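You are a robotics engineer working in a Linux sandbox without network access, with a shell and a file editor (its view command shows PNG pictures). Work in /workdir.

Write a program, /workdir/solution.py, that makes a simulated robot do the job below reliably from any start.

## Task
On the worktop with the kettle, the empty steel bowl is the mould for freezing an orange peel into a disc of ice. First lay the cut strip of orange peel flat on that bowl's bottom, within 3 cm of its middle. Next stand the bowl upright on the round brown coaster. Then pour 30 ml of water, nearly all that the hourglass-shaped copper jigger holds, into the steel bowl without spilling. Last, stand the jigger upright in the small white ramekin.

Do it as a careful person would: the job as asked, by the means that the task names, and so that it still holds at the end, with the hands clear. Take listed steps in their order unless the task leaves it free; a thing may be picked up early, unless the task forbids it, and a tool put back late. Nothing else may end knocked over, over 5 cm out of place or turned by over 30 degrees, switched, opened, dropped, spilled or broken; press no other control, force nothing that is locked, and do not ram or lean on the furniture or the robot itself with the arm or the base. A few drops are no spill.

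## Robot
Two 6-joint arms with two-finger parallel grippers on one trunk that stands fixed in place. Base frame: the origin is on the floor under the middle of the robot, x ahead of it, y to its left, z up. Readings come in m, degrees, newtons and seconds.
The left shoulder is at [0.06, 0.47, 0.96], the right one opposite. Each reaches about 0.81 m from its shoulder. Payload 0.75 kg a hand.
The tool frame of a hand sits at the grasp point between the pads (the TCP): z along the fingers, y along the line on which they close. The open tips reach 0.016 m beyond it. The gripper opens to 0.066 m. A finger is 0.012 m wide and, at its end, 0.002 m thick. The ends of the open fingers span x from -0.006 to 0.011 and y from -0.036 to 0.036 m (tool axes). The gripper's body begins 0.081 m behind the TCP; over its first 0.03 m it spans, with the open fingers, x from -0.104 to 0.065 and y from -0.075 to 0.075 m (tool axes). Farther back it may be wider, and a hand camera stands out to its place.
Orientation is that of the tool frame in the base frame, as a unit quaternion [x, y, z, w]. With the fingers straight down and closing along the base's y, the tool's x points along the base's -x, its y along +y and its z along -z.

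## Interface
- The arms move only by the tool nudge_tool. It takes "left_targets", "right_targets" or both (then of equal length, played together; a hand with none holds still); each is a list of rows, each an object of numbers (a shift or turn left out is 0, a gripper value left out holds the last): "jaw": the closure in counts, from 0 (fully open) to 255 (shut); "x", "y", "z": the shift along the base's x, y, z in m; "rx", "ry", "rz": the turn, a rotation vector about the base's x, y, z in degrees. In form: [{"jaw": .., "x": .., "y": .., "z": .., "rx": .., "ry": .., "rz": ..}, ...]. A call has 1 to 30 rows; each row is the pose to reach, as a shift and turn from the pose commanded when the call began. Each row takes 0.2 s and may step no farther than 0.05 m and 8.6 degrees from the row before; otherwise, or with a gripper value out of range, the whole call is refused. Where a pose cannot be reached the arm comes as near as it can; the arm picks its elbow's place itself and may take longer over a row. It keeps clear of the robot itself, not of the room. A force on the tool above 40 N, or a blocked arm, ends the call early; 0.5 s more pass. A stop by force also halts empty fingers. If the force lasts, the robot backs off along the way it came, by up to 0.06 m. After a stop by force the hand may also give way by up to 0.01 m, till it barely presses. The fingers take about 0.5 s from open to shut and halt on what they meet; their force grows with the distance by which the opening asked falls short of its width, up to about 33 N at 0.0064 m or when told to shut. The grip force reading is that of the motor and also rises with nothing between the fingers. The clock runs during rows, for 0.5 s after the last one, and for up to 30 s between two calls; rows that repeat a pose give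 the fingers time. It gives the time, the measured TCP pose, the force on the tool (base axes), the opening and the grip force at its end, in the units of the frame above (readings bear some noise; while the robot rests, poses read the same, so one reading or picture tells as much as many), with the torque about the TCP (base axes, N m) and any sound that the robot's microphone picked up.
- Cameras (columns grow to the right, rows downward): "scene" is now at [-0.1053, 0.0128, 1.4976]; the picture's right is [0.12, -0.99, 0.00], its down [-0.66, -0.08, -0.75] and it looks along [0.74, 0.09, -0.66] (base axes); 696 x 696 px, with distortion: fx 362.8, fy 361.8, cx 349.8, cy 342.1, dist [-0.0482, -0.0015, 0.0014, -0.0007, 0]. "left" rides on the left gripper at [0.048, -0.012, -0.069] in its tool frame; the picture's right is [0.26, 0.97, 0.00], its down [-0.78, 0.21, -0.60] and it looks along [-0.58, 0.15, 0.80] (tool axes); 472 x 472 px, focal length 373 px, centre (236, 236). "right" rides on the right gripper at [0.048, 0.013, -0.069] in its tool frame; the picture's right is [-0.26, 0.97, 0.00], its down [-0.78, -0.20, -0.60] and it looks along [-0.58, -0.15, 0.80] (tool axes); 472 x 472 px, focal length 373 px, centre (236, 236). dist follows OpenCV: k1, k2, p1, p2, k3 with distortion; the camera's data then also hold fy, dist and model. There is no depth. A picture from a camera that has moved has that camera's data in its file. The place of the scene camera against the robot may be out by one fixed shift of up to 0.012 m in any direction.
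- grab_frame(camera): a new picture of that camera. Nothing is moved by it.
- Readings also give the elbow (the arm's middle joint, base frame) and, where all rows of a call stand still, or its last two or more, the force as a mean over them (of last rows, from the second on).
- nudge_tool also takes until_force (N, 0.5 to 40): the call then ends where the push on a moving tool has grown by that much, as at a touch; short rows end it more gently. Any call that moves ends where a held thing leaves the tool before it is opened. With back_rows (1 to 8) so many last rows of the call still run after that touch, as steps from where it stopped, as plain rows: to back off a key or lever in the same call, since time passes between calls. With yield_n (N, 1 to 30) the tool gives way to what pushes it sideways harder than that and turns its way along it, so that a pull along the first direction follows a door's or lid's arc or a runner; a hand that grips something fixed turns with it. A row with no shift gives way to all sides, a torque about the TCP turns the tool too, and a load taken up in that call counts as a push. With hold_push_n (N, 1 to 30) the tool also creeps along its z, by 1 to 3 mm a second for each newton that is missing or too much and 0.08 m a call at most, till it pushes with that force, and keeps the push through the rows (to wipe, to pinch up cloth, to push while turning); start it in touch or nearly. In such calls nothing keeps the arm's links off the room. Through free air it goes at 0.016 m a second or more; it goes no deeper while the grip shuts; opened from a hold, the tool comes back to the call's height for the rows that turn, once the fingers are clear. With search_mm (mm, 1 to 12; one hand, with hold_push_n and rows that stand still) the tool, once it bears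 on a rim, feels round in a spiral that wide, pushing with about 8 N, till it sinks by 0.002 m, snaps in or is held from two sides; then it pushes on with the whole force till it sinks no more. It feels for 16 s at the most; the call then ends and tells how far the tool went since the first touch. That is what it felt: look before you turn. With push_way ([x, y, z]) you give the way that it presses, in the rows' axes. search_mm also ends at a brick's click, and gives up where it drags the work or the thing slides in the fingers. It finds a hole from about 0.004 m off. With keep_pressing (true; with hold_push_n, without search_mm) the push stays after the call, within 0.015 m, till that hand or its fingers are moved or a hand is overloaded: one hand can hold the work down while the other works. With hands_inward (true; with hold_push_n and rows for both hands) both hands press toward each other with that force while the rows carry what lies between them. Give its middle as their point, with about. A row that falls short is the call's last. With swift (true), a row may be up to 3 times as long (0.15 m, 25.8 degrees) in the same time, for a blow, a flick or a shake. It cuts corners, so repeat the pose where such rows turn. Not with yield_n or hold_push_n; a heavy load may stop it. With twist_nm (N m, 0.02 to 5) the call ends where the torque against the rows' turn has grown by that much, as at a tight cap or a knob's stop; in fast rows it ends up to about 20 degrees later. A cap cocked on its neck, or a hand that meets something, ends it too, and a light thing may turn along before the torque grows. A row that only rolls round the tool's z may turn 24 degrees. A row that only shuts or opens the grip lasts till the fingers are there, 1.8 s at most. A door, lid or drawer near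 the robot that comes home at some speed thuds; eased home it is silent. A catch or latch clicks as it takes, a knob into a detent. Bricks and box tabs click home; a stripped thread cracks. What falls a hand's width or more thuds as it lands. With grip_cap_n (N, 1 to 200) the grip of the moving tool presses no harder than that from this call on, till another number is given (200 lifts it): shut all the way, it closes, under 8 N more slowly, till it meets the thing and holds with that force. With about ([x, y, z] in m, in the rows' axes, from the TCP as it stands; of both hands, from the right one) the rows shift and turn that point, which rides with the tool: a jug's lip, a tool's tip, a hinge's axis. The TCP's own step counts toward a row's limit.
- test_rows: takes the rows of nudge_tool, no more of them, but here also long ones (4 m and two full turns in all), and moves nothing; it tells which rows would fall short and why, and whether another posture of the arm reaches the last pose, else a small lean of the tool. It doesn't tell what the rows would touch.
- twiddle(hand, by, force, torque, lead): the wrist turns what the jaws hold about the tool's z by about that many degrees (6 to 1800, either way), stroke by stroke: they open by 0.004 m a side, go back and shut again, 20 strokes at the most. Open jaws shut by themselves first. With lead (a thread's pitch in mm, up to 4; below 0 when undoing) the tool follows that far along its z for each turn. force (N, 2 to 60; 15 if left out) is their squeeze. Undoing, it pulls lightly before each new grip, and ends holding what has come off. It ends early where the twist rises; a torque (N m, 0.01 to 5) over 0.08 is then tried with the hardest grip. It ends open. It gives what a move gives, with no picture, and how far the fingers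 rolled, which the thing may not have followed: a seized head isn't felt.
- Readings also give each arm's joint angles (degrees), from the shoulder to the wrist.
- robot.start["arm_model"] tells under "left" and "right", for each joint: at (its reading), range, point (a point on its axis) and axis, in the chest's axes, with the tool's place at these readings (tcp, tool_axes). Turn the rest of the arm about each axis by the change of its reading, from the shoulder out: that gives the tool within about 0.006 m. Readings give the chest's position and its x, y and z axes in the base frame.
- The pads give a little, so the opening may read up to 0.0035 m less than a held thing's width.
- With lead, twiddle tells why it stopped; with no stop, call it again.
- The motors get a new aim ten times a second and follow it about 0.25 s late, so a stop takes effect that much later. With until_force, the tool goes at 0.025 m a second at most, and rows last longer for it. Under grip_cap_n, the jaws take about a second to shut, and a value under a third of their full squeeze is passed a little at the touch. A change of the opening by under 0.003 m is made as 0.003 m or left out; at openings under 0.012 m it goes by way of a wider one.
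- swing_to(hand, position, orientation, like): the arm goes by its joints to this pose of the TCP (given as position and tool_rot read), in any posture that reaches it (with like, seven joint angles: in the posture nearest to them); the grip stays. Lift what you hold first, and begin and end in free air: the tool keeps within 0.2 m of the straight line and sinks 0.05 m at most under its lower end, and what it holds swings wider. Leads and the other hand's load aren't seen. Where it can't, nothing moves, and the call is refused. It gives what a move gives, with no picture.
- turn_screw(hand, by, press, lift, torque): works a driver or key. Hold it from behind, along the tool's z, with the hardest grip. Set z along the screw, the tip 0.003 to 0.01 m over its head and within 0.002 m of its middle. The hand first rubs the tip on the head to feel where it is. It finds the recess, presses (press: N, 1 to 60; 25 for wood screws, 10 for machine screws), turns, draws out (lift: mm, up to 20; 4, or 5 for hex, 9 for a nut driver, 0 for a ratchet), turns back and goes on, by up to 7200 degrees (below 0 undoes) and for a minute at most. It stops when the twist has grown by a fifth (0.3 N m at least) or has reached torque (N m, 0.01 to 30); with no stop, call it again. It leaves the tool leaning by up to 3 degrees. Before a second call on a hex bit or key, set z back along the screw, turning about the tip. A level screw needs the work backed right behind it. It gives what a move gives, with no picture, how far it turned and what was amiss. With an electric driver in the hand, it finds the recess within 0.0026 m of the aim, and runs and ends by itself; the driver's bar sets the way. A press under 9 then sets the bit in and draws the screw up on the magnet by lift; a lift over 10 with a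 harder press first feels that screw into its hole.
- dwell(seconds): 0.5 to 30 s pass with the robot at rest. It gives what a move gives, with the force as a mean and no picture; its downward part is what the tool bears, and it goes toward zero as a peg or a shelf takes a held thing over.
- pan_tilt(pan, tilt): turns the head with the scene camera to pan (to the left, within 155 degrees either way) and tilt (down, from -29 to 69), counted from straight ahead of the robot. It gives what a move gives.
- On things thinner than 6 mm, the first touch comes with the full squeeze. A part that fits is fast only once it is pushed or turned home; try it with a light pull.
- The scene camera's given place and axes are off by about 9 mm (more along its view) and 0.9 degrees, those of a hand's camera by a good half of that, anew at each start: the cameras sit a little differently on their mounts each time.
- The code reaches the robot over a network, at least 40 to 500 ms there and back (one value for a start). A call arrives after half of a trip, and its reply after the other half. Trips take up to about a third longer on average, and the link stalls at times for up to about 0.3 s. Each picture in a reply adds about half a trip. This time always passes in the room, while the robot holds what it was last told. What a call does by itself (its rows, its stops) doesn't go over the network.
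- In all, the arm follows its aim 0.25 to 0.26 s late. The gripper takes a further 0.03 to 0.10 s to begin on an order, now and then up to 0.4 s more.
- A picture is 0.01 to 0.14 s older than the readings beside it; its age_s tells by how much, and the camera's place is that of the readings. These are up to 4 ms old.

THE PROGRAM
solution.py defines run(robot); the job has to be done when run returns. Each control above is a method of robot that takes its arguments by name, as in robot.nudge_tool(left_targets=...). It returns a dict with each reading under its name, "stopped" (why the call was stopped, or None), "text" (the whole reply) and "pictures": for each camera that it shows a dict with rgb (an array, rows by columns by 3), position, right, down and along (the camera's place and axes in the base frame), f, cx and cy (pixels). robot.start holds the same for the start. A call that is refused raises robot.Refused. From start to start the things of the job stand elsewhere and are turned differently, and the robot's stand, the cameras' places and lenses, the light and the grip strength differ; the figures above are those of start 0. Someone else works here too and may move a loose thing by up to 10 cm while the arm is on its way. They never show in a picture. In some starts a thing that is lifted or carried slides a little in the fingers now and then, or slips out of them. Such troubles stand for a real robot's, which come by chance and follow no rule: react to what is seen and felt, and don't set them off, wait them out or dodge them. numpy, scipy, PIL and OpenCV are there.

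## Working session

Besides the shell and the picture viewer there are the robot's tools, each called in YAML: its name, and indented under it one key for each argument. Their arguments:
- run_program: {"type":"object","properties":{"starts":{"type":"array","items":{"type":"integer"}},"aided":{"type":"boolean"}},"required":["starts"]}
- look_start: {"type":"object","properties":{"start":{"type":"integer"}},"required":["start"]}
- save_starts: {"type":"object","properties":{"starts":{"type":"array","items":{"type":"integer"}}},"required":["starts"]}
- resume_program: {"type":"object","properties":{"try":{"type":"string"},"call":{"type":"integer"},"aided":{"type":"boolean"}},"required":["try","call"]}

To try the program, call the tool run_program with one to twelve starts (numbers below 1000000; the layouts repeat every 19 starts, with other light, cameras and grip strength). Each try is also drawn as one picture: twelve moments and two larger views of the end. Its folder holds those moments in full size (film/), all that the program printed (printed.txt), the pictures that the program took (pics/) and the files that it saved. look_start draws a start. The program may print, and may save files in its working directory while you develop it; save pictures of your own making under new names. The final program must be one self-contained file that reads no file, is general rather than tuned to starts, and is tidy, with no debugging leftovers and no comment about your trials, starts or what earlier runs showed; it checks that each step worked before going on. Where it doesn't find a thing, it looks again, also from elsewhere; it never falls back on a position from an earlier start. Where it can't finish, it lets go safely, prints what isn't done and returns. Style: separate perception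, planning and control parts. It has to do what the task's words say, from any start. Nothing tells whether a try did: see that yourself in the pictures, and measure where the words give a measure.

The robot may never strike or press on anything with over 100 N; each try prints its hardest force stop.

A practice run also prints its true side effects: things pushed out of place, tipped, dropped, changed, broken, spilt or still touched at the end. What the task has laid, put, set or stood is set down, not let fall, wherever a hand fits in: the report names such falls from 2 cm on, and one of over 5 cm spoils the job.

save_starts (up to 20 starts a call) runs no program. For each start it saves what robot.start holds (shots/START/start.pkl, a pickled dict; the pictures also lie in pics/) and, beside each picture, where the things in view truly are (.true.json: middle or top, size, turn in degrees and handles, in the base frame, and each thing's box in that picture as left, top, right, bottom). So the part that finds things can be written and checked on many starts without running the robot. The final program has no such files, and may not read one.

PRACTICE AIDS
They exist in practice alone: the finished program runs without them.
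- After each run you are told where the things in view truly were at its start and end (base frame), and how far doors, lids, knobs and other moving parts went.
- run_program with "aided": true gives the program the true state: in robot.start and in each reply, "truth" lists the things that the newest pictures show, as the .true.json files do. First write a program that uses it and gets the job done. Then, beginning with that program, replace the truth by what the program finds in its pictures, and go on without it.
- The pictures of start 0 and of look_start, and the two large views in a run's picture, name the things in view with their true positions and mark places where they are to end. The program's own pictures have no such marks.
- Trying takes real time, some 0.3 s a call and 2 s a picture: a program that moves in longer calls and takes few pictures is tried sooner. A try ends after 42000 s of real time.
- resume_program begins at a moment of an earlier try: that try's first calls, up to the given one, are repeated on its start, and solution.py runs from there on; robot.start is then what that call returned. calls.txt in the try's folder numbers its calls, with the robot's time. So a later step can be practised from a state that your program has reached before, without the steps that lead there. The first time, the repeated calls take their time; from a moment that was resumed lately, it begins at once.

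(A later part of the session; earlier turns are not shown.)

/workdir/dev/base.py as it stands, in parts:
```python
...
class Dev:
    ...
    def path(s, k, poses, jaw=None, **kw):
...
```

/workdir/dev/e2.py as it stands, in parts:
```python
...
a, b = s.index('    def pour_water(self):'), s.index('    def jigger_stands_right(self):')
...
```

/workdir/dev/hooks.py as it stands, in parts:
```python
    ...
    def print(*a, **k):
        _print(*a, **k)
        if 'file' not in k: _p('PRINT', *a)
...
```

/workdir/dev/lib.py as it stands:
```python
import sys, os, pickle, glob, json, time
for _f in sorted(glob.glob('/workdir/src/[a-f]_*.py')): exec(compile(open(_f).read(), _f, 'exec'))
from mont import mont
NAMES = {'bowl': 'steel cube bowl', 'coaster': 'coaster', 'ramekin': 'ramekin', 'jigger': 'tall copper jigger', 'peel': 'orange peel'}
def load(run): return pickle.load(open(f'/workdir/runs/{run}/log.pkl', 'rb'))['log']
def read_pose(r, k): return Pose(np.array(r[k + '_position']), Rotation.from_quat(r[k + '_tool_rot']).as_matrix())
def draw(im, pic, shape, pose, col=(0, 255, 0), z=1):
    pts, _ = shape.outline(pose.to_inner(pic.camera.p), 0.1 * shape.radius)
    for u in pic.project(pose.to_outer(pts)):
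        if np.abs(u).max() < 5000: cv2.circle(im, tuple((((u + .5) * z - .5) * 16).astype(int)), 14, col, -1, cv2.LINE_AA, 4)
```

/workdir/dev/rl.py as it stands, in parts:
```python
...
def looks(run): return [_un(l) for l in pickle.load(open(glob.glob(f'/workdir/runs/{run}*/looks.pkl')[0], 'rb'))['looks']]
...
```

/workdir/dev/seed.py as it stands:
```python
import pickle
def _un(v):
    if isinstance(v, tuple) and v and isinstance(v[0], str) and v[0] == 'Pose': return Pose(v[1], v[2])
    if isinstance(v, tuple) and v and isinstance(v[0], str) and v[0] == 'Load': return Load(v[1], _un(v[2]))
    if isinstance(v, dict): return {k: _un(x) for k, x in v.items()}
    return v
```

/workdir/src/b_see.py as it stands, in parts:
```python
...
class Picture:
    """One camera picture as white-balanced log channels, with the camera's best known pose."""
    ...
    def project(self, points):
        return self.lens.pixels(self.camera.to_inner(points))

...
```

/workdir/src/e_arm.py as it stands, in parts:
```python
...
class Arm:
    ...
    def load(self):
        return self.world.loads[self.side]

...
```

View /workdir/pics/v.png

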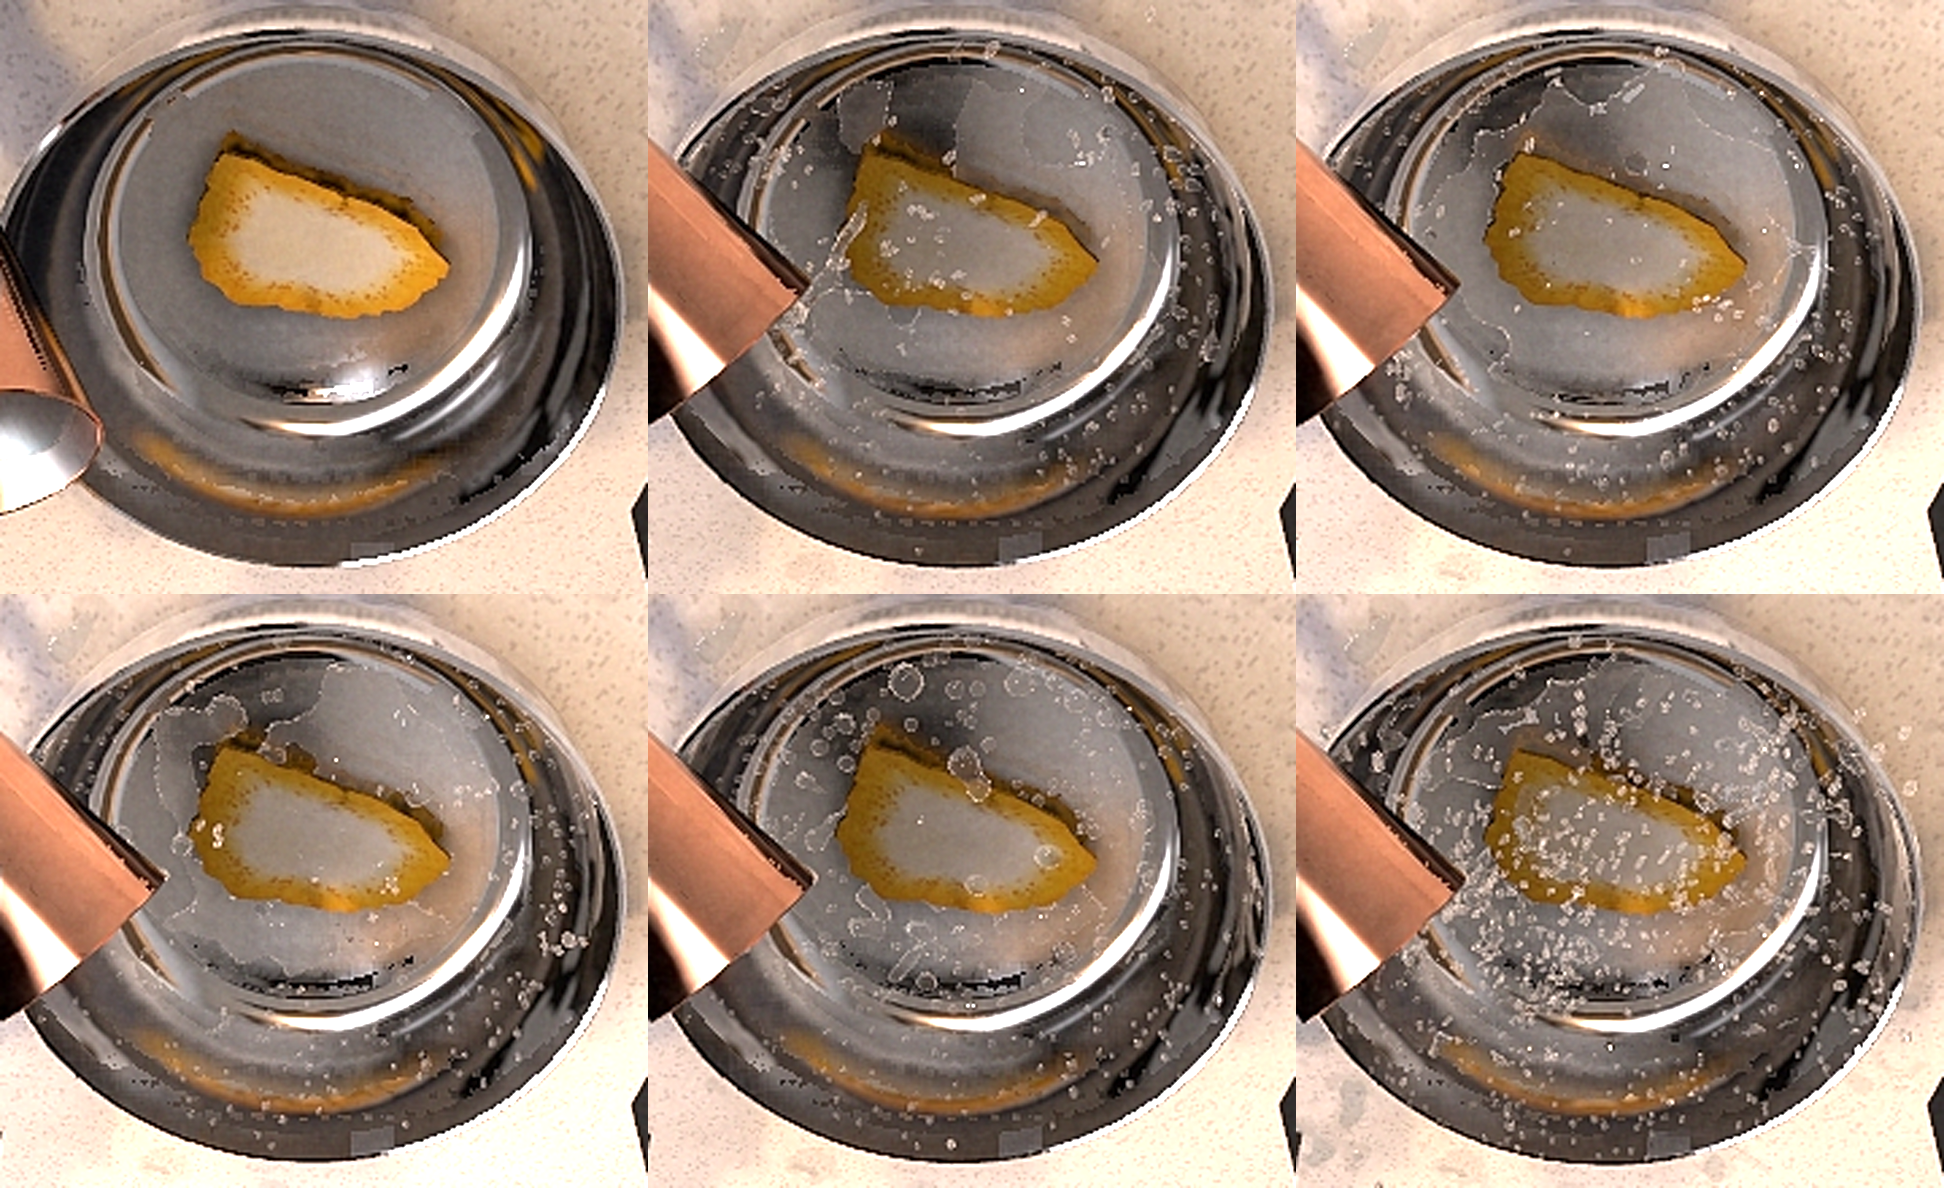

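```bash
cd /workdir && cat dev/rl.py dev/t3.py dev/wet.py | head -90; grep -n "" runs/029_start204/dev.txt | tail -32 | cut -c1-200
```

```text
from lib import *
exec(open('/workdir/dev/seed.py').read())
import copy
class FakeLink(Link):
    def __init__(self, l): self.readings, self.pic = l['readings'], l['pic']
    def picture(self, camera): return self.pic
def looks(run): return [_un(l) for l in pickle.load(open(glob.glob(f'/workdir/runs/{run}*/looks.pkl')[0], 'rb'))['looks']]
def eyes_of(l):
    w = World(); w.__dict__.update(copy.deepcopy(l['world'])); e = Eyes(FakeLink(l), w); e.mounts = dict(l['mounts']); e.finger_checks = dict(l['checks']); return e
from rl import *
from rl import _un
np.set_printoptions(suppress=True, linewidth=220, precision=0)
SP = {190: 6, 193: 13, 195: 5, 203: 11, 204: 21}
for f in sorted(glob.glob('../runs/026_start1[01][16]') + glob.glob('../runs/029*')):
    run = os.path.basename(f); D = pickle.load(open(f + '/looks.pkl', 'rb')); L = [_un(l) for l in D['looks']]
    held = [l for l in L if any(x and x.name == 'jigger' for x in l['world']['loads'].values())]; side = [k for k, x in held[0]['world']['loads'].items() if x][0]
    pre = [l for l in held if 'bowl' in l['wanted']][-1]; post = [l for l in held if 'ramekin' in l['wanted']][0]
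    e = eyes_of(pre); w = e.world; load = w.loads[side]; b = w.foot('bowl'); T = pre['truth']
    M = [m for m in D['moves'] if pre['call'] < m[0] < post['call']]
    J = [tool_pose(side, m[4] + w.joint_errors(side)) @ facing(load.pose) for m in M]
    tilts = [angle_between(j.R[:, 2], UP) for j in J]; j = J[int(np.argmax(tilts))]
    d = unit(at_height(j.R[:, 2], 0)); lip = j.to_outer(UP * JIGGER.height + JIGGER.radius * unit(at_height(j.R.T @ -UP, 0))) - b
    J0 = tool_pose(side, e.true_joints(side)); way = (heading(d) - heading(J0.R[:, 2]) + 180) % 360 - 180
    pk = T['orange peel']; pc = np.array(pk['centre']) - T['steel cube bowl']['centre']; co = np.array(pk['corners']) - T['steel cube bowl']['centre']
    F = Pose(np.zeros(3), about_z(heading(d)))
    pe = L[-1]['truth']['orange peel']; pe = np.array(pe['centre']) - L[-1]['truth']['steel cube bowl']['centre']
    print(run[-3:], 'SP%3s' % SP.get(int(run[-3:]), ''), 'way %4.0f' % way, 'tilt', np.array(tilts[:3]), 'lip', F.to_inner(lip) * 1000, 'peel', F.to_inner(pc)[:2] * 1000, 'end', F.to_inner(pe)[:2] * 1000, 'corn', (F.to_inner(co)[:, :2] * 1000).ravel(), 'top %.3f' % pk['top_z'], 'T %.0f' % (L[-1]['readings']['time'] - pre['readings']['time']))
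import sys, cv2, glob, numpy as np
def wet(ref, img):
    a, b = (np.log(cv2.GaussianBlur(cv2.imread(f, 0).astype(np.float32), (0, 0), 0.9) + 5) for f in (ref, img))
    D = a - b; D -= np.median(D[262:425, 160:400])
    D -= cv2.medianBlur(np.clip(128 + 400 * D, 0, 255).astype(np.uint8), 41).astype(np.float32) / 400 - 128 / 400
    ok = np.zeros(D.shape, np.uint8); ok[255:428, 150:410] = 1
    ok &= cv2.erode((np.minimum(a, b) > np.log(120)).astype(np.uint8), np.ones((3, 3), np.uint8))
    cv2.ellipse(ok, (307, 346), (46, 39), 0, 0, 360, 0, -1)
    W = np.where(ok & (D > 0.02), D, 0)
    im = np.clip(W * 2500, 0, 255).astype(np.uint8); cv2.ellipse(im, (307, 346), (46, 39), 0, 0, 360, 80, 1)
    return W.sum(), im[240:440, 150:410]
ims = []
for r in sys.argv[1:]:
    f = sorted(glob.glob(f'/workdir/runs/{r}*/pics/*_scene.png'))
    s, im = wet(f[-2], f[-1]); print(r, round(float(s), 1)); ims.append(im)
cv2.imwrite('/workdir/pics/v.png', cv2.resize(np.hstack(ims), None, fx=1.6, fy=1.6))
123:[147 204s] look scene ('jigger',) b(5 1) j(5 -1) r(7 0) | j:0.54/0.89/1.00 b:0.58/0.95/1.00 r:0.28/0.76/0.62
124:[148 204s] look right ('jigger',) b(4 1) j(4 -1) r(6 0) | d(0 -0 -1)(-0.4 0.1 -0.1) je(0.4 0.0 -0.1 -1.5 -0.9 0.8) | j:0.39/0.87/0.75 r:0.43/0.81/0.54 b:0.25/0.84/0.42 c:-
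125:[149 207s]    glide right [ 0.466 -0.18   1.012] err (-1 0 -2) 0.3
126:[151 209s]    glide right [ 0.467 -0.148  0.988] err (0 0 -0) 0.3
127:[152 209s] look right ('jigger',) j(4 -1) r(6 0) | d(0 -0 0)(0.0 0.1 -0.1) je(0.4 0.0 -0.1 -1.4 -0.9 0.9) | j:0.48/0.89/0.77 r:0.36/0.89/0.32 b:- c:-
128:[154 213s]    glide right [ 0.467 -0.121  0.966] err (1 0 1) 0.3
129:[155 213s] look right ('jigger',) j(4 -1) | d(-0 0 -0)(0.0 0.3 -0.1) je(0.4 0.1 -0.1 -1.4 -0.8 1.1) | j:0.46/0.89/0.50 c:-
130:[159 217s]    glide right [ 0.467 -0.121  0.966] err (-1 0 -0) 0.2
131:[160 221s]    jaws (0, 7) 0.0238 7.5
132:[161 222s]    jaws (0,) 0.0233 24.6
133:[162 223s]    glide right [ 0.466 -0.121  0.986] err (-1 -0 -3) 0.5
134:[163 223s] look right () r(5 0) | d(1 -0 0)(0.0 -0.1 -0.1) je(0.4 0.1 -0.1 -1.3 -0.9 1.0) | held tilt 1.3 true 1 err (4 -2 0) | r:0.31/0.87/0.30 b:- c:-
135:[167 230s]    travel right [ 0.431 -0.067  1.038] err (-0 0 -1) q [ 34.  17.  87.  53.  52. -76.]
136:[168 230s] look scene ('bowl',) b(4 1) | held tilt 0.3 true 2 err (4 -1 2) | b:0.61/0.97/0.78
137:[169 230s] look right ('bowl',) b(4 1) | d(-1 -0 -1)(-0.4 -0.0 0.2) je(0.4 0.1 -0.0 -1.7 -0.7 0.9) | held tilt 0.4 true 2 err (3 -1 0) | bW:0.43/0.98/0.25
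138:[172 234s] look right ('bowl',)  | d(0 0 0)(0.0 0.0 -0.0) je(0.4 0.0 -0.1 -1.5 -0.8 0.8) | held tilt 23.9 true 23 err (4 -1 0) | bW:- c:-
139:[173 234s] look scene ('bowl',) b(4 1) | held tilt 23.9 true 23 err (4 -1 0) | b:0.63/0.96/0.93
140:[178 246s] >> stand_jigger
141:[180 250s]    travel right [ 0.582 -0.093  1.038] err (-0 0 -1) q [ 31.  28.  69.  30.  35. -39.]
142:[181 250s] look scene ('ramekin',) b(4 1) r(5 0) | held tilt 0.0 true 1 err (3 -0 1) | b:0.57/0.91/1.00 r:0.26/0.62/0.68
143:[182 250s] look right ('ramekin',)  | d(-0 0 -0)(0.0 0.1 0.0) je(0.5 0.0 -0.1 -1.3 -0.7 0.8) | held tilt 1.1 true 1 err (2 1 0) | rW:0.02/0.27/0.16
144:[183 253s]    glide right [ 0.582 -0.094  0.991] err (1 1 2) 0.5
145:[192 262s]    lower True err (-0 0 1)
146:[192 262s] >> let_go
147:[192 262s]    put jigger [ 0.581 -0.094  0.919] was None
148:[193 264s]    jaws (0.046,) 0.0462 0.1
149:[195 267s]    glide right [ 0.581 -0.092  0.987] err (-0 1 -1) 0.4
150:[197 270s]    glide right [ 0.544 -0.139  1.03 ] err (-0 -0 1) 0.1
151:[198 270s] look right ('jigger',) j(3 -0) | d(0 -0 0)(-0.3 -0.3 0.2) je(0.5 0.0 -0.1 -1.5 -0.8 0.5) | j:0.49/0.91/0.68 r:0.09/0.47/0.26
152:[199 272s]    travel right [ 0.544 -0.139  1.122] err (-0 -1 -2) q [ 28.  15.  73.  29.  45. -36.]
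153:[200 272s] look scene ('jigger',) b(4 1) j(5 -1) r(5 1) | b:0.60/0.96/1.00 j:0.33/0.73/1.00 r:0.22/0.59/0.61
154:[200 272s] PRINT Done.
```

```bash
cd /workdir/dev && cat > t4.py <<'E'
from rl import *
from rl import _un
import cv2
rows=[]
for s in sys.argv[1:]:
    f = glob.glob('../runs/'+s)[0]; L = [_un(l) for l in pickle.load(open(f + '/looks.pkl', 'rb'))['looks']]
    held = [l for l in L if any(x and x.name == 'jigger' for x in l['world']['loads'].values())]
    pre = [l for l in held if 'bowl' in l['wanted'] and l['camera']=='scene'][-1]
    post = [l for l in L if l['call']>pre['call'] and l['camera']=='scene']
    ims=[]
    for l in [pre, post[0], post[-1]]:
        P = Picture(l['pic']); c = P.project(np.array([pre['truth']['steel cube bowl']['centre']]))[0].astype(int)
        im = cv2.resize(np.ascontiguousarray(l['pic']['rgb'][c[1]-80:c[1]+80, c[0]-100:c[0]+100, ::-1]), None, fx=1.6, fy=1.6, interpolation=cv2.INTER_CUBIC)
        cv2.putText(im, '%s +%.0f' % (s[-3:], l['readings']['time']-pre['readings']['time']), (3,14), 0, 0.5, (0,0,255), 1); ims.append(im)
    rows.append(np.hstack(ims))
if len(rows)%2: rows.append(rows[0]*0)
cv2.imwrite('/workdir/pics/v.png', np.vstack([np.hstack(rows[i:i+2]) for i in range(0,len(rows),2)]))
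E
python3 t4.py 029_start190 029_start193 029_start195 029_start203 029_start204 029_start191 029_start194 029_start197
```

```text
(no output)
```

View /workdir/pics/v.png

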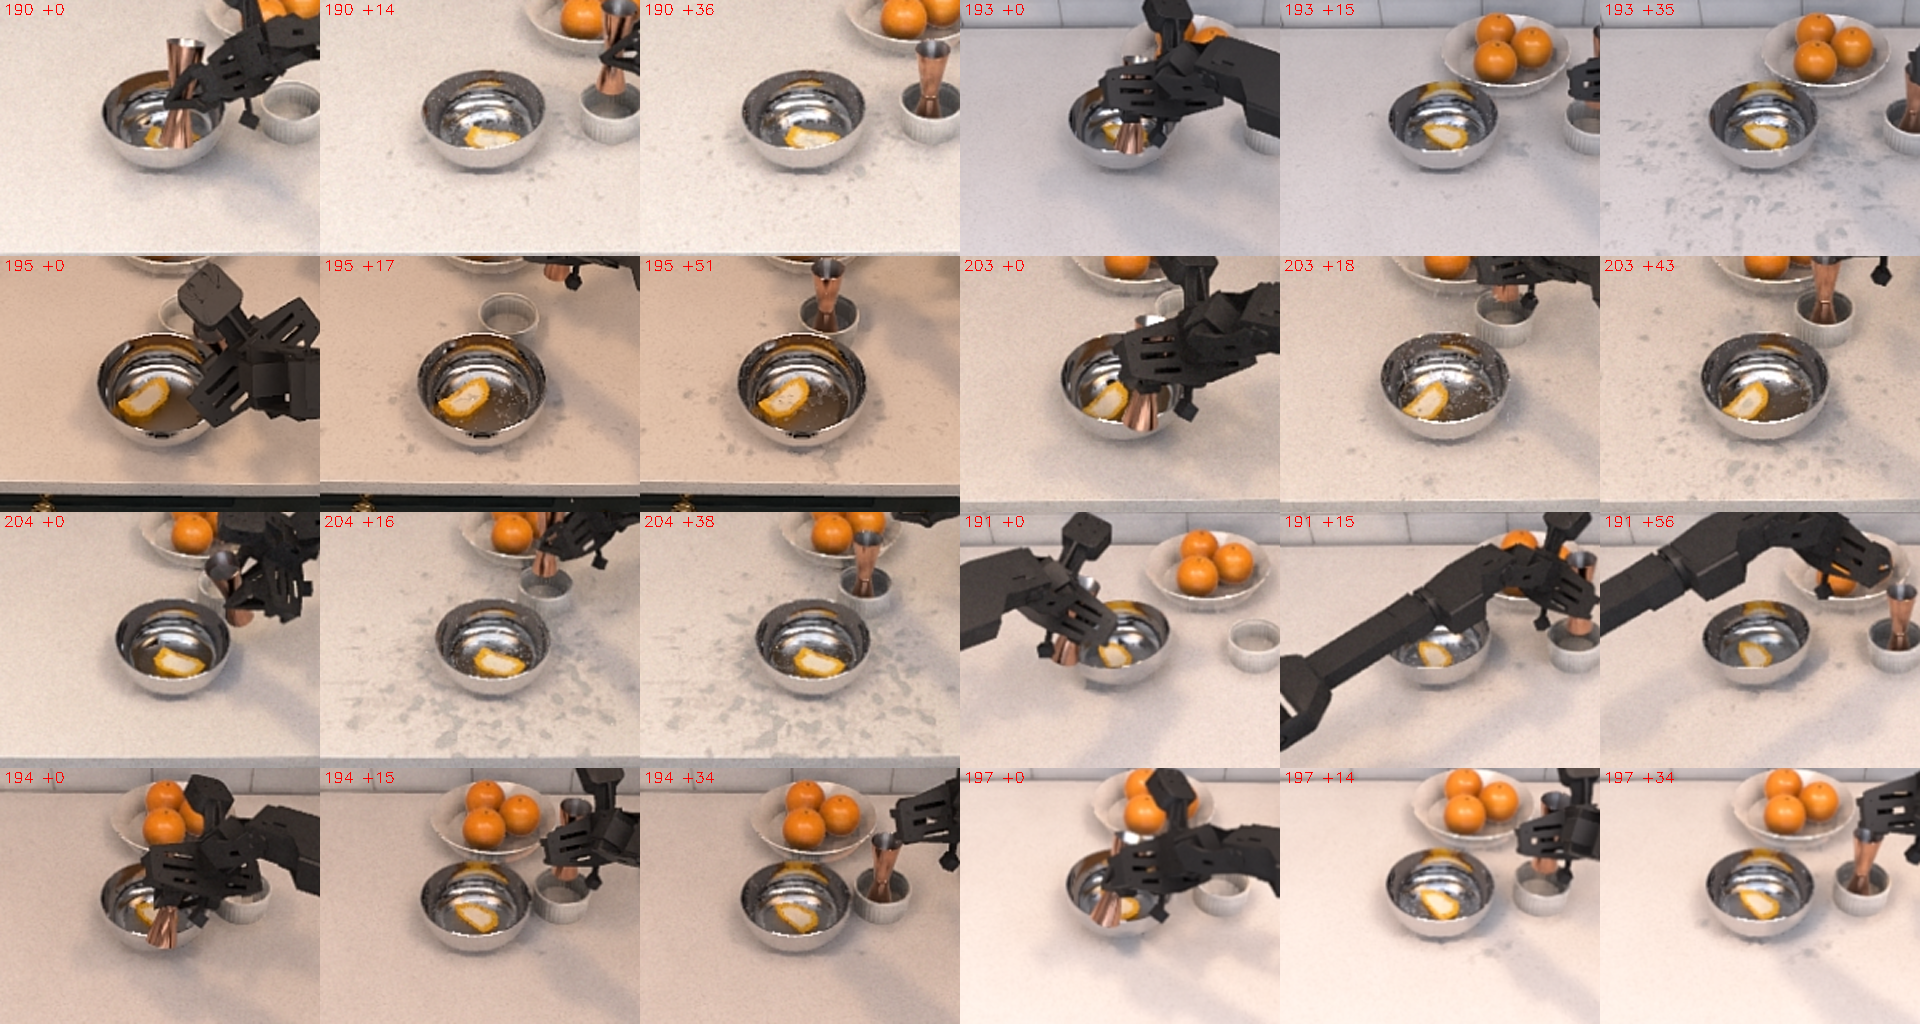

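```bash
cd /workdir/dev && cat > t5.py <<'E'
from rl import *
from rl import _un
np.set_printoptions(suppress=True, linewidth=220, precision=0)
SP = {190: 6, 193: 13, 195: 5, 203: 11, 204: 21}
for f in sorted(glob.glob('../runs/026_start1[01][16]') + glob.glob('../runs/029*')):
    run = os.path.basename(f); D = pickle.load(open(f + '/looks.pkl', 'rb')); L = [_un(l) for l in D['looks']]
    T = L[-1]['truth']; pk = T['orange peel']; b = np.array(T['steel cube bowl']['centre']); co = (np.array(pk['corners']) - b) * 1000; c = (np.array(pk['centre']) - b) * 1000
    print(run[-3:], 'SP%3s' % SP.get(int(run[-3:]), ''), 'c', c, 'r %.0f' % np.hypot(*c[:2]), 'corner r', np.hypot(co[:, 0], co[:, 1]), 'z', co[:, 2], 'top %.0f' % (1000 * (pk['top_z'] - b[2])), 'bowl-coaster', 1000 * (b - T['coaster']['centre']), T['steel cube bowl'].get('tilt'))
print(pk, T['steel cube bowl'])
E
python3 t5.py
```

```text
101 SP    c [-11.  12. -20.] r 16 corner r [28. 40. 44. 23.] z [-20. -17. -20. -18.] top -16 bowl-coaster [-4. -1. 31.] 0
116 SP    c [ -8. -10. -20.] r 13 corner r [22. 28. 43. 33.] z [-20. -22. -22. -22.] top -16 bowl-coaster [ 7.  1. 31.] 0
190 SP  6 c [-16.  -6. -20.] r 17 corner r [17. 29. 46. 41.] z [-19. -18. -20. -17.] top -15 bowl-coaster [-5.  1. 31.] 0
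191 SP    c [ -6.   8. -20.] r 10 corner r [27. 36. 39. 24.] z [-20. -17. -19. -17.] top -15 bowl-coaster [-1.  1. 31.] 0
193 SP 13 c [  3.  -2. -20.] r 4 corner r [32. 32. 30. 29.] z [-19. -16. -18. -17.] top -15 bowl-coaster [-3. -5. 31.] 0
194 SP    c [  1.  -2. -20.] r 2 corner r [31. 31. 32. 29.] z [-20. -17. -19. -17.] top -15 bowl-coaster [ 3.  3. 31.] 0
195 SP  5 c [  4.  20. -20.] r 20 corner r [34. 51. 41. 17.] z [-17. -19. -17. -20.] top -15 bowl-coaster [ 1. -1. 31.] 0
197 SP    c [  0.   0. -20.] r 0 corner r [30. 32. 32. 28.] z [-20. -17. -19. -17.] top -15 bowl-coaster [ 0.  1. 31.] 0
198 SP    c [  1.   8. -20.] r 8 corner r [32. 40. 33. 20.] z [-20. -17. -19. -18.] top -16 bowl-coaster [-6.  1. 31.] 0
199 SP    c [-23.   1. -20.] r 23 corner r [13. 47. 50. 26.] z [-18. -20. -18. -21.] top -16 bowl-coaster [ 0. -2. 31.] 0
200 SP    c [ -8.   4. -20.] r 9 corner r [26. 41. 33. 22.] z [-17. -19. -17. -20.] top -16 bowl-coaster [ 0. -1. 31.] 0
201 SP    c [-13.  15. -20.] r 20 corner r [26. 41. 47. 25.] z [-20. -17. -19. -18.] top -16 bowl-coaster [ 1.  1. 31.] 0
203 SP 11 c [-10.  24. -20.] r 26 corner r [25. 57. 44.  6.] z [-17. -19. -17. -20.] top -15 bowl-coaster [-3.  0. 31.] 0
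204 SP 21 c [-11.  -6. -20.] r 13 corner r [19. 24. 43. 42.] z [-19. -17. -20. -17.] top -16 bowl-coaster [ 1.  2. 31.] 0
{'name': 'orange peel', 'centre': [0.426, -0.014, 0.924], 'corners': [[0.453, 0.003, 0.925], [0.43, 0.015, 0.927], [0.404, -0.035, 0.924], [0.421, -0.047, 0.927]], 'top_z': 0.928, 'at': 200} {'name': 'steel cube bowl', 'centre': [0.437, -0.008, 0.944], 'size': [0.164, 0.16, 0.055], 'yaw': -44.0, 'tilt': 0, 'foot_top_z': [0.916, 0.971], 'at': 200}
```

```bash
cd /workdir/dev && cat > t6.py <<'E'
from rl import *
from rl import _un
for run in sys.argv[1:]:
    L = looks(run); last=None
    for l in L:
        t = l['truth'].get('orange peel'); b = l['truth'].get('steel cube bowl')
        if t and t['at'] == l['call'] or last is None:
            print(l['call'], '%.0f' % l['readings']['time'], t['centre'], t['top_z'], np.ravel(t['corners']).tolist(), b['centre'], b['yaw']); last = t
E
python3 t6.py 029_start193 | awk 'NR<4 || NR>18'; echo; python3 t6.py 029_start197 | tail -14
```

```text
2 1 [0.33, 0.13, 0.914] 0.919 [0.36, 0.13, 0.915, 0.355, 0.151, 0.918, 0.298, 0.135, 0.916, 0.316, 0.106, 0.917] [0.559, 0.32, 0.938] 36.0
3 1 [0.33, 0.13, 0.914] 0.919 [0.36, 0.13, 0.915, 0.355, 0.151, 0.918, 0.298, 0.135, 0.916, 0.316, 0.106, 0.917] [0.559, 0.32, 0.938] 36.0
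6 6 [0.33, 0.13, 0.914] 0.919 [0.36, 0.13, 0.915, 0.355, 0.151, 0.918, 0.298, 0.135, 0.916, 0.316, 0.106, 0.917] [0.559, 0.32, 0.938] 36.0
80 93 [0.615, 0.336, 0.946] 0.951 [0.628, 0.364, 0.947, 0.607, 0.368, 0.95, 0.596, 0.31, 0.948, 0.63, 0.314, 0.948] [0.613, 0.336, 0.966] 35.0
83 98 [0.506, 0.083, 0.958] 0.963 [0.531, 0.1, 0.958, 0.516, 0.115, 0.961, 0.477, 0.07, 0.96, 0.508, 0.056, 0.961] [0.504, 0.084, 0.977] 5.0
100 115 [0.507, 0.079, 0.924] 0.929 [0.532, 0.096, 0.925, 0.516, 0.11, 0.928, 0.478, 0.065, 0.926, 0.509, 0.051, 0.927] [0.504, 0.08, 0.944] 5.0
104 122 [0.507, 0.079, 0.924] 0.929 [0.532, 0.096, 0.925, 0.516, 0.11, 0.928, 0.478, 0.065, 0.926, 0.509, 0.051, 0.927] [0.504, 0.08, 0.944] 5.0
107 127 [0.507, 0.079, 0.924] 0.929 [0.532, 0.096, 0.925, 0.516, 0.11, 0.928, 0.478, 0.065, 0.926, 0.509, 0.051, 0.927] [0.504, 0.08, 0.944] 5.0
108 127 [0.507, 0.079, 0.924] 0.929 [0.532, 0.096, 0.925, 0.516, 0.11, 0.928, 0.478, 0.065, 0.926, 0.509, 0.051, 0.927] [0.504, 0.08, 0.944] 5.0
109 127 [0.507, 0.079, 0.924] 0.929 [0.532, 0.096, 0.925, 0.516, 0.11, 0.928, 0.478, 0.065, 0.926, 0.509, 0.051, 0.927] [0.504, 0.08, 0.944] 5.0
114 135 [0.507, 0.079, 0.924] 0.929 [0.532, 0.096, 0.925, 0.516, 0.11, 0.928, 0.478, 0.065, 0.926, 0.509, 0.051, 0.927] [0.504, 0.08, 0.944] 5.0
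117 139 [0.507, 0.079, 0.924] 0.929 [0.532, 0.096, 0.925, 0.516, 0.11, 0.928, 0.478, 0.065, 0.926, 0.509, 0.051, 0.927] [0.504, 0.08, 0.944] 5.0
120 142 [0.507, 0.079, 0.924] 0.929 [0.532, 0.096, 0.925, 0.516, 0.11, 0.928, 0.478, 0.065, 0.926, 0.509, 0.051, 0.927] [0.504, 0.08, 0.944] 5.0
125 150 [0.507, 0.079, 0.924] 0.929 [0.532, 0.096, 0.925, 0.516, 0.11, 0.928, 0.478, 0.065, 0.926, 0.509, 0.051, 0.927] [0.504, 0.08, 0.944] 5.0
126 150 [0.507, 0.079, 0.924] 0.929 [0.532, 0.096, 0.925, 0.516, 0.11, 0.928, 0.478, 0.065, 0.926, 0.509, 0.051, 0.927] [0.504, 0.08, 0.944] 5.0
130 156 [0.507, 0.079, 0.924] 0.929 [0.532, 0.096, 0.925, 0.516, 0.11, 0.928, 0.478, 0.065, 0.926, 0.509, 0.051, 0.927] [0.504, 0.08, 0.944] 5.0
133 158 [0.507, 0.079, 0.924] 0.929 [0.532, 0.096, 0.925, 0.516, 0.11, 0.928, 0.478, 0.065, 0.926, 0.509, 0.051, 0.927] [0.504, 0.08, 0.944] 5.0
139 167 [0.507, 0.079, 0.924] 0.929 [0.532, 0.096, 0.925, 0.516, 0.11, 0.928, 0.478, 0.065, 0.926, 0.509, 0.051, 0.927] [0.504, 0.08, 0.944] 5.0
144 173 [0.507, 0.079, 0.924] 0.929 [0.532, 0.096, 0.925, 0.516, 0.11, 0.928, 0.478, 0.065, 0.926, 0.509, 0.051, 0.927] [0.504, 0.08, 0.944] 5.0
145 173 [0.507, 0.079, 0.924] 0.929 [0.532, 0.096, 0.925, 0.516, 0.11, 0.928, 0.478, 0.065, 0.926, 0.509, 0.051, 0.927] [0.504, 0.08, 0.944] 5.0
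148 177 [0.507, 0.079, 0.924] 0.929 [0.532, 0.096, 0.925, 0.516, 0.11, 0.928, 0.478, 0.065, 0.926, 0.509, 0.051, 0.927] [0.504, 0.08, 0.944] 5.0
149 177 [0.507, 0.079, 0.924] 0.929 [0.532, 0.096, 0.925, 0.516, 0.11, 0.928, 0.478, 0.065, 0.926, 0.509, 0.051, 0.927] [0.504, 0.08, 0.944] 5.0
157 191 [0.507, 0.079, 0.924] 0.929 [0.532, 0.096, 0.925, 0.516, 0.11, 0.928, 0.478, 0.065, 0.926, 0.508, 0.051, 0.927] [0.504, 0.08, 0.944] 5.0
158 191 [0.507, 0.079, 0.924] 0.929 [0.532, 0.096, 0.925, 0.516, 0.11, 0.928, 0.478, 0.065, 0.926, 0.509, 0.051, 0.927] [0.504, 0.08, 0.944] 5.0
174 210 [0.507, 0.078, 0.924] 0.929 [0.532, 0.096, 0.925, 0.516, 0.11, 0.928, 0.478, 0.065, 0.926, 0.509, 0.051, 0.927] [0.504, 0.08, 0.944] 5.0
176 212 [0.507, 0.078, 0.924] 0.929 [0.532, 0.096, 0.925, 0.516, 0.11, 0.928, 0.478, 0.065, 0.926, 0.509, 0.051, 0.927] [0.504, 0.08, 0.944] 5.0

119 141 [0.464, -0.003, 0.924] 0.929 [0.493, 0.005, 0.924, 0.483, 0.024, 0.927, 0.432, -0.006, 0.925, 0.456, -0.029, 0.927] [0.464, -0.003, 0.944] -166.0
125 149 [0.464, -0.003, 0.924] 0.929 [0.493, 0.005, 0.924, 0.483, 0.024, 0.927, 0.432, -0.006, 0.925, 0.456, -0.029, 0.927] [0.464, -0.003, 0.944] -166.0
126 149 [0.464, -0.003, 0.924] 0.929 [0.493, 0.005, 0.924, 0.483, 0.024, 0.927, 0.432, -0.006, 0.925, 0.456, -0.029, 0.927] [0.464, -0.003, 0.944] -166.0
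130 154 [0.464, -0.003, 0.924] 0.929 [0.493, 0.005, 0.924, 0.483, 0.024, 0.927, 0.432, -0.006, 0.925, 0.456, -0.029, 0.927] [0.464, -0.003, 0.944] -166.0
133 157 [0.464, -0.003, 0.924] 0.929 [0.493, 0.005, 0.924, 0.483, 0.024, 0.927, 0.432, -0.006, 0.925, 0.456, -0.029, 0.927] [0.464, -0.003, 0.944] -166.0
139 164 [0.464, -0.003, 0.924] 0.929 [0.493, 0.005, 0.924, 0.483, 0.024, 0.927, 0.432, -0.006, 0.925, 0.456, -0.029, 0.927] [0.464, -0.003, 0.944] -166.0
145 173 [0.464, -0.003, 0.924] 0.929 [0.493, 0.005, 0.924, 0.483, 0.024, 0.927, 0.432, -0.006, 0.925, 0.456, -0.029, 0.927] [0.464, -0.003, 0.944] -166.0
146 173 [0.464, -0.003, 0.924] 0.929 [0.493, 0.005, 0.924, 0.483, 0.024, 0.927, 0.432, -0.006, 0.925, 0.456, -0.029, 0.927] [0.464, -0.003, 0.944] -166.0
150 178 [0.464, -0.003, 0.924] 0.929 [0.493, 0.005, 0.924, 0.483, 0.024, 0.927, 0.432, -0.006, 0.925, 0.456, -0.029, 0.927] [0.464, -0.003, 0.944] -166.0
151 178 [0.464, -0.003, 0.924] 0.929 [0.493, 0.005, 0.924, 0.483, 0.024, 0.927, 0.432, -0.006, 0.925, 0.456, -0.029, 0.927] [0.464, -0.003, 0.944] -166.0
159 192 [0.464, -0.003, 0.924] 0.929 [0.493, 0.005, 0.924, 0.483, 0.023, 0.927, 0.432, -0.006, 0.925, 0.456, -0.029, 0.927] [0.464, -0.003, 0.944] -166.0
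160 192 [0.464, -0.003, 0.924] 0.929 [0.493, 0.004, 0.924, 0.483, 0.023, 0.927, 0.432, -0.005, 0.925, 0.455, -0.029, 0.927] [0.464, -0.003, 0.944] -166.0
177 209 [0.464, -0.003, 0.924] 0.929 [0.493, 0.005, 0.924, 0.483, 0.023, 0.927, 0.432, -0.006, 0.925, 0.445, -0.028, 0.926] [0.464, -0.003, 0.944] -166.0
179 211 [0.464, -0.003, 0.924] 0.929 [0.493, 0.005, 0.924, 0.482, 0.024, 0.927, 0.432, -0.007, 0.925, 0.456, -0.03, 0.927] [0.464, -0.003, 0.944] -166.0
```

```bash
cd /workdir; for s in 190 198 199 200 203 204; do echo "== $s"; awk '/>> lay_peel/{f=1} />> stand_bowl/{f=0} f' runs/029_start$s/dev.txt | grep -v "look scene\|travel" | cut -c1-150 | sed 's/| d(.*//' | head -48; done | head -170
```

```text
== 190
[9 8s] >> lay_peel
[10 14s]    jaws (0.066,) 0.066 0.2
[12 17s] look left ('peel', 'bowl', 'coaster') p(1 -5) b(1 -2) c(1 -4) r(0 -5) 
[12 17s] >> pick_peel
[13 19s]    jaws (0.066,) 0.066 0.0
[17 23s] look left ('peel',) p(-1 -4) c(-2 -3) 
[19 27s]    glide left [0.429 0.076 0.972] err (1 1 -0) 0.2
[20 27s] look left ('peel',) p(-1 -3) c(-2 -3) 
[22 30s]    glide left [0.429 0.077 0.938] err (0 1 0) 0.4
[30 38s]    lower True err (-2 -0 1)
[31 42s] !!! time: 42.5 | left_position: [0.4291, 0.0736, 0.9321] | left_tool_rot: [-0.204, 0.979, -0.008, 0.004] | left_ft_force: [-6.3, 8.1, 0.5] | 
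[31 42s] PRINT Trouble: the left arm was stopped: stopped in row 3 (left hand): the held thing left the tool; the commanded pose is now the measured o
[31 42s] >> recover
[32 45s]    jaws (0.046,) 0.0458 0.1
[33 46s]    glide left [0.428 0.076 0.939] err (0 1 0) 0.4
[36 50s]    glide left [0.429 0.077 1.005] err (0 -1 1) 0.2
[36 50s] >> lay_peel
[37 52s]    jaws (0.066,) 0.066 0.1
[40 56s]    put peel [0.428 0.108 0.915] was [0.429 0.077 0.91 ]
[40 56s] look left ('peel', 'bowl', 'coaster') p(-0 -5) b(0 -1) c(-1 -3) r(-2 -3) 
[40 56s] >> pick_peel
[41 58s]    jaws (0.066,) 0.066 0.0
[46 64s] look left ('peel',) p(-1 -2) b(-1 0) c(-2 -1) 
[48 68s]    glide left [0.427 0.111 0.972] err (-1 1 1) 0.3
[49 68s] look left ('peel',) p(-2 -2) 
[52 72s]    glide left [0.426 0.111 0.938] err (-1 0 -0) 0.5
[59 78s]    lower True err (-0 0 -1)
[60 82s]    jaws (np.float64(0.026331409275499044), 7) 0.0322 4.2
[62 84s] !!! time: 84.5 | left_position: [0.4287, 0.1093, 0.9475] | left_tool_rot: [-0.445, 0.896, -0.002, 0.004] | left_ft_force: [2.4, -1.6, 0.0] | 
[65 87s]    glide left [0.426 0.111 0.95 ] err (0 -1 -3) 0.3
[73 95s] look left ('bowl',)  
[75 98s]    glide left [0.505 0.322 1.006] err (-0 1 -1) 0.2
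[78 102s]    glide left [0.505 0.322 0.942] err (-1 1 0) 0.2
[83 106s]    lower False err (0 0 -0)
[83 106s] >> let_go
[83 106s]    put peel [0.505 0.323 0.918] was None
[84 110s]    jaws (0.066,) 0.066 0.0
[86 113s]    glide left [0.505 0.323 1.008] err (1 -1 0) 0.2
[87 113s] look left ('peel',) b(-3 -0) 
[88 114s]    jaws (0.066,) 0.066 0.0
[92 121s] look left ('peel', 'bowl') b(-3 -0) 
[92 121s] >> find
[98 129s]    jaws (0.066,) 0.066 0.1
[100 131s] look left ('peel',) p(-4 -3) b(-2 0) 
[101 134s] PRINT Trouble: the peel does not lie in the middle of the bowl
[101 134s] >> recover
[101 134s] >> lay_peel
[101 134s] >> find
== 198
[9 9s] >> lay_peel
[10 15s]    jaws (0.066,) 0.0659 0.1
[12 18s] look left ('peel', 'bowl', 'coaster') b(-1 -6) c(-3 -8) 
[12 18s] >> pick_peel
[13 20s]    jaws (0.066,) 0.0659 0.0
[17 25s] look left ('peel',) p(-4 -5) 
[18 28s]    glide left [0.326 0.125 0.972] err (2 -2 1) 0.6
[19 28s] look left ('peel',) p(-4 -5) 
[21 31s]    glide left [0.326 0.125 0.938] err (-0 0 0) 0.3
[28 38s]    lower True err (-1 1 -1)
[29 42s]    jaws (np.float64(0.025899104947171465), 7) 0.0317 5.3
[32 45s]    glide left [0.326 0.127 0.951] err (0 -1 -0) 0.2
[39 55s] look left ('bowl',) b(-11 4) 
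[41 58s]    glide left [0.528 0.381 1.007] err (0 -1 -2) 0.3
[44 62s]    glide left [0.528 0.381 0.943] err (-0 -0 2) 0.3
[50 70s] !!! time: 69.8 | left_position: [0.5363, 0.3909, 0.9302] | left_tool_rot: [-0.554, 0.832, 0.012, 0.023] | left_ft_force: [8.2, -2.2, 4.7] | l
[50 70s] PRINT Trouble: the left arm was stopped: stopped in row 1 (left hand): the held thing left the tool; the commanded pose is now the measured o
[50 70s] >> recover
[53 73s]    glide left [0.53  0.38  0.978] err (1 -0 -2) 0.3
[53 73s] >> lay_peel
[56 74s] look left ('bowl',)  
[59 78s]    glide left [0.529 0.38  1.007] err (2 0 1) 0.6
[62 82s]    glide left [0.529 0.38  0.943] err (-0 0 -1) 0.3
[67 87s]    lower True err (0 0 3)
[67 87s] >> let_go
[67 87s]    put peel [0.529 0.38  0.921] was None
[68 91s]    jaws (0.066,) 0.0659 0.1
[70 94s]    glide left [0.529 0.38  1.013] err (1 -0 1) 0.3
[71 94s] look left ('peel',) p(-8 -5) b(-8 0) 
[71 94s] PRINT Trouble: the peel does not lie in the middle of the bowl
[71 94s] >> recover
[71 94s] >> lay_peel
[71 94s] >> find
[73 97s]    jaws (0.066,) 0.0659 0.0
[78 104s]    put bowl [0.544 0.361 0.967] was [0.534 0.373 0.91 ]
[78 104s] look left ('peel',) b(2 -15) 
[79 107s]    jaws (0.012,) 0.0123 0.0
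[82 112s]    glide left [0.512 0.399 0.946] err (-1 -0 -1) 0.4
[89 119s]    lower True err (1 -0 5)
[92 123s]    put bowl [0.543 0.36  0.91 ] was [0.543 0.36  0.91 ]
[92 123s]    put peel [0.543 0.36  0.91 ] was [0.512 0.399 0.913]
[96 129s]    glide left [0.543 0.36  1.002] err (1 -1 -0) 0.1
[97 129s] look left ('peel',)  
[98 131s]    jaws (0.066,) 0.0656 0.0
[100 133s] look left ('peel', 'bowl') p(2 -13) b(4 -10) 
== 199
[9 7s] >> lay_peel
[10 12s]    jaws (0.066,) 0.0661 0.0
[12 14s] look left ('peel', 'bowl', 'coaster') b(8 -2) c(8 -3) 
[12 14s] >> pick_peel
[13 16s]    jaws (0.066,) 0.0661 0.1
[17 20s] look left ('peel',) p(4 -2) 
[18 22s]    glide left [0.334 0.178 0.972] err (2 -2 1) 0.3
[19 22s] look left ('peel',) p(4 -1) 
[21 24s]    glide left [0.334 0.179 0.938] err (-1 1 -1) 0.4
[28 30s]    lower True err (0 -1 0)
[29 33s]    jaws (np.float64(0.026184941238384583), 7) 0.0331 4.3
[31 35s] !!! time: 35.2 | left_position: [0.3332, 0.1818, 0.9456] | left_tool_rot: [-0.218, 0.976, 0.012, 0.008] | left_ft_force: [6.9, -7.4, 3.6] | l
[34 37s]    glide left [0.333 0.178 0.951] err (0 -0 -0) 0.0
[40 43s] look left ('bowl',) b(-4 6) 
[43 46s]    glide left [0.559 0.307 1.007] err (0 1 0) 0.2
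[48 51s]    glide left [0.559 0.307 0.943] err (0 -0 2) 0.4
[55 57s]    lower True err (-1 0 8)
[55 57s] >> let_go
[55 57s]    put peel [0.559 0.307 0.926] was None
[56 61s]    jaws (0.066,) 0.0657 0.1
[58 63s]    glide left [0.558 0.307 1.017] err (-1 -0 8) 0.4
[59 63s] look left ('peel',) p(-6 -2) b(-1 7) 
[59 63s] PRINT Trouble: the peel does not lie in the middle of the bowl
[59 63s] >> recover
[59 63s] >> lay_peel
[59 63s] >> find
[60 63s]    put peel [0.561 0.336 0.918] was [0.534 0.317 0.913]
[61 65s]    jaws (0.066,) 0.0657 0.1
[64 66s]    put peel [0.533 0.316 0.918] was [0.56  0.335 0.913]
[64 66s] look left ('peel',) p(-5 -3) b(-1 6) 
[68 73s]    put peel [0.56  0.334 0.918] was [0.535 0.316 0.913]
[69 73s]    put bowl [0.574 0.298 0.967] was [0.563 0.306 0.91 ]
[69 73s] look left ('peel',) b(10 -3) 
[73 77s]    put bowl [0.564 0.289 0.97 ] was [0.571 0.302 0.91 ]
[73 77s] look left ('peel',) b(2 -10) c(2 -1) 
[74 80s]    jaws (0.012,) 0.0118 0.1
[77 83s]    glide left [0.563 0.331 0.946] err (-2 -1 1) 0.2
[85 89s]    lower True err (0 -0 5)
[87 92s]    put bowl [0.566 0.291 0.91 ] was [0.566 0.291 0.91 ]
[87 92s]    put peel [0.566 0.291 0.91 ] was [0.563 0.331 0.913]
[90 96s]    glide left [0.566 0.291 1.002] err (0 -0 -1) 0.2
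[91 96s] look left ('peel',) p(1 -8) 
[91 96s] PRINT Trouble: the peel does not lie in the middle of the bowl
[91 96s] >> recover
[91 96s] >> lay_peel
[91 96s] >> find
[92 96s]    put peel [0.572 0.298 0.918] was [0.542 0.285 0.913]
== 200
[9 8s] >> lay_peel
[10 13s]    jaws (0.066,) 0.066 0.1
[12 15s] look left ('peel', 'bowl', 'coaster') p(-1 -4) b(0 -3) c(-3 -4) 
[12 15s] >> pick_peel
[13 17s]    jaws (0.066,) 0.066 0.0
[17 21s] look left ('peel',) p(-3 -1) b(-4 0) c(-4 -1) 
[18 24s]    glide left [0.427 0.179 0.972] err (1 -2 -2) 0.6
[19 24s] look left ('peel',) p(-3 -1) 
[21 26s]    glide left [0.427 0.179 0.938] err (-1 -0 -0) 0.2
[28 33s]    lower True err (1 1 0)
[29 36s]    jaws (np.float64(0.025994968947795804), 7) 0.0329 4.3
[31 38s] !!! time: 38.3 | left_position: [0.4313, 0.1763, 0.9432] | left_tool_rot: [-0.179, 0.984, -0.003, 0.003] | left_ft_force: [-0.9, 0.2, 1.3] | 
[34 41s]    glide left [0.428 0.181 0.951] err (0 -0 1) 0.3
[41 49s]    put bowl [0.497 0.378 0.966] was [0.574 0.378 0.91 ]
[42 49s] look left ('bowl',)  
[49 57s] look left ('bowl',)  
[52 60s]    glide left [0.499 0.379 1.007] err (1 -0 1) 0.6
[55 64s]    glide left [0.499 0.379 0.943] err (-1 0 -1) 0.2
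[61 69s] !!! time: 69.4 | left_position: [0.5048, 0.3775, 0.939] | left_tool_rot: [-0.426, 0.905, -0.009, 0.015] | left_ft_force: [-2.8, 0.6, -0.5] | 
[61 69s] PRINT Trouble: the left arm was stopped: stopped in row 1 (left hand): the held thing left the tool; the commanded pose is now the measured o
[61 69s] >> recover
[64 72s]    glide left [0.499 0.379 0.979] err (0 -0 -0) 0.2
[64 72s] >> lay_peel
[67 73s] look left ('bowl',)  
[69 75s]    glide left [0.499 0.38  1.007] err (0 1 3) 0.2
[72 79s]    glide left [0.499 0.38  0.943] err (-0 0 -0) 0.2
```

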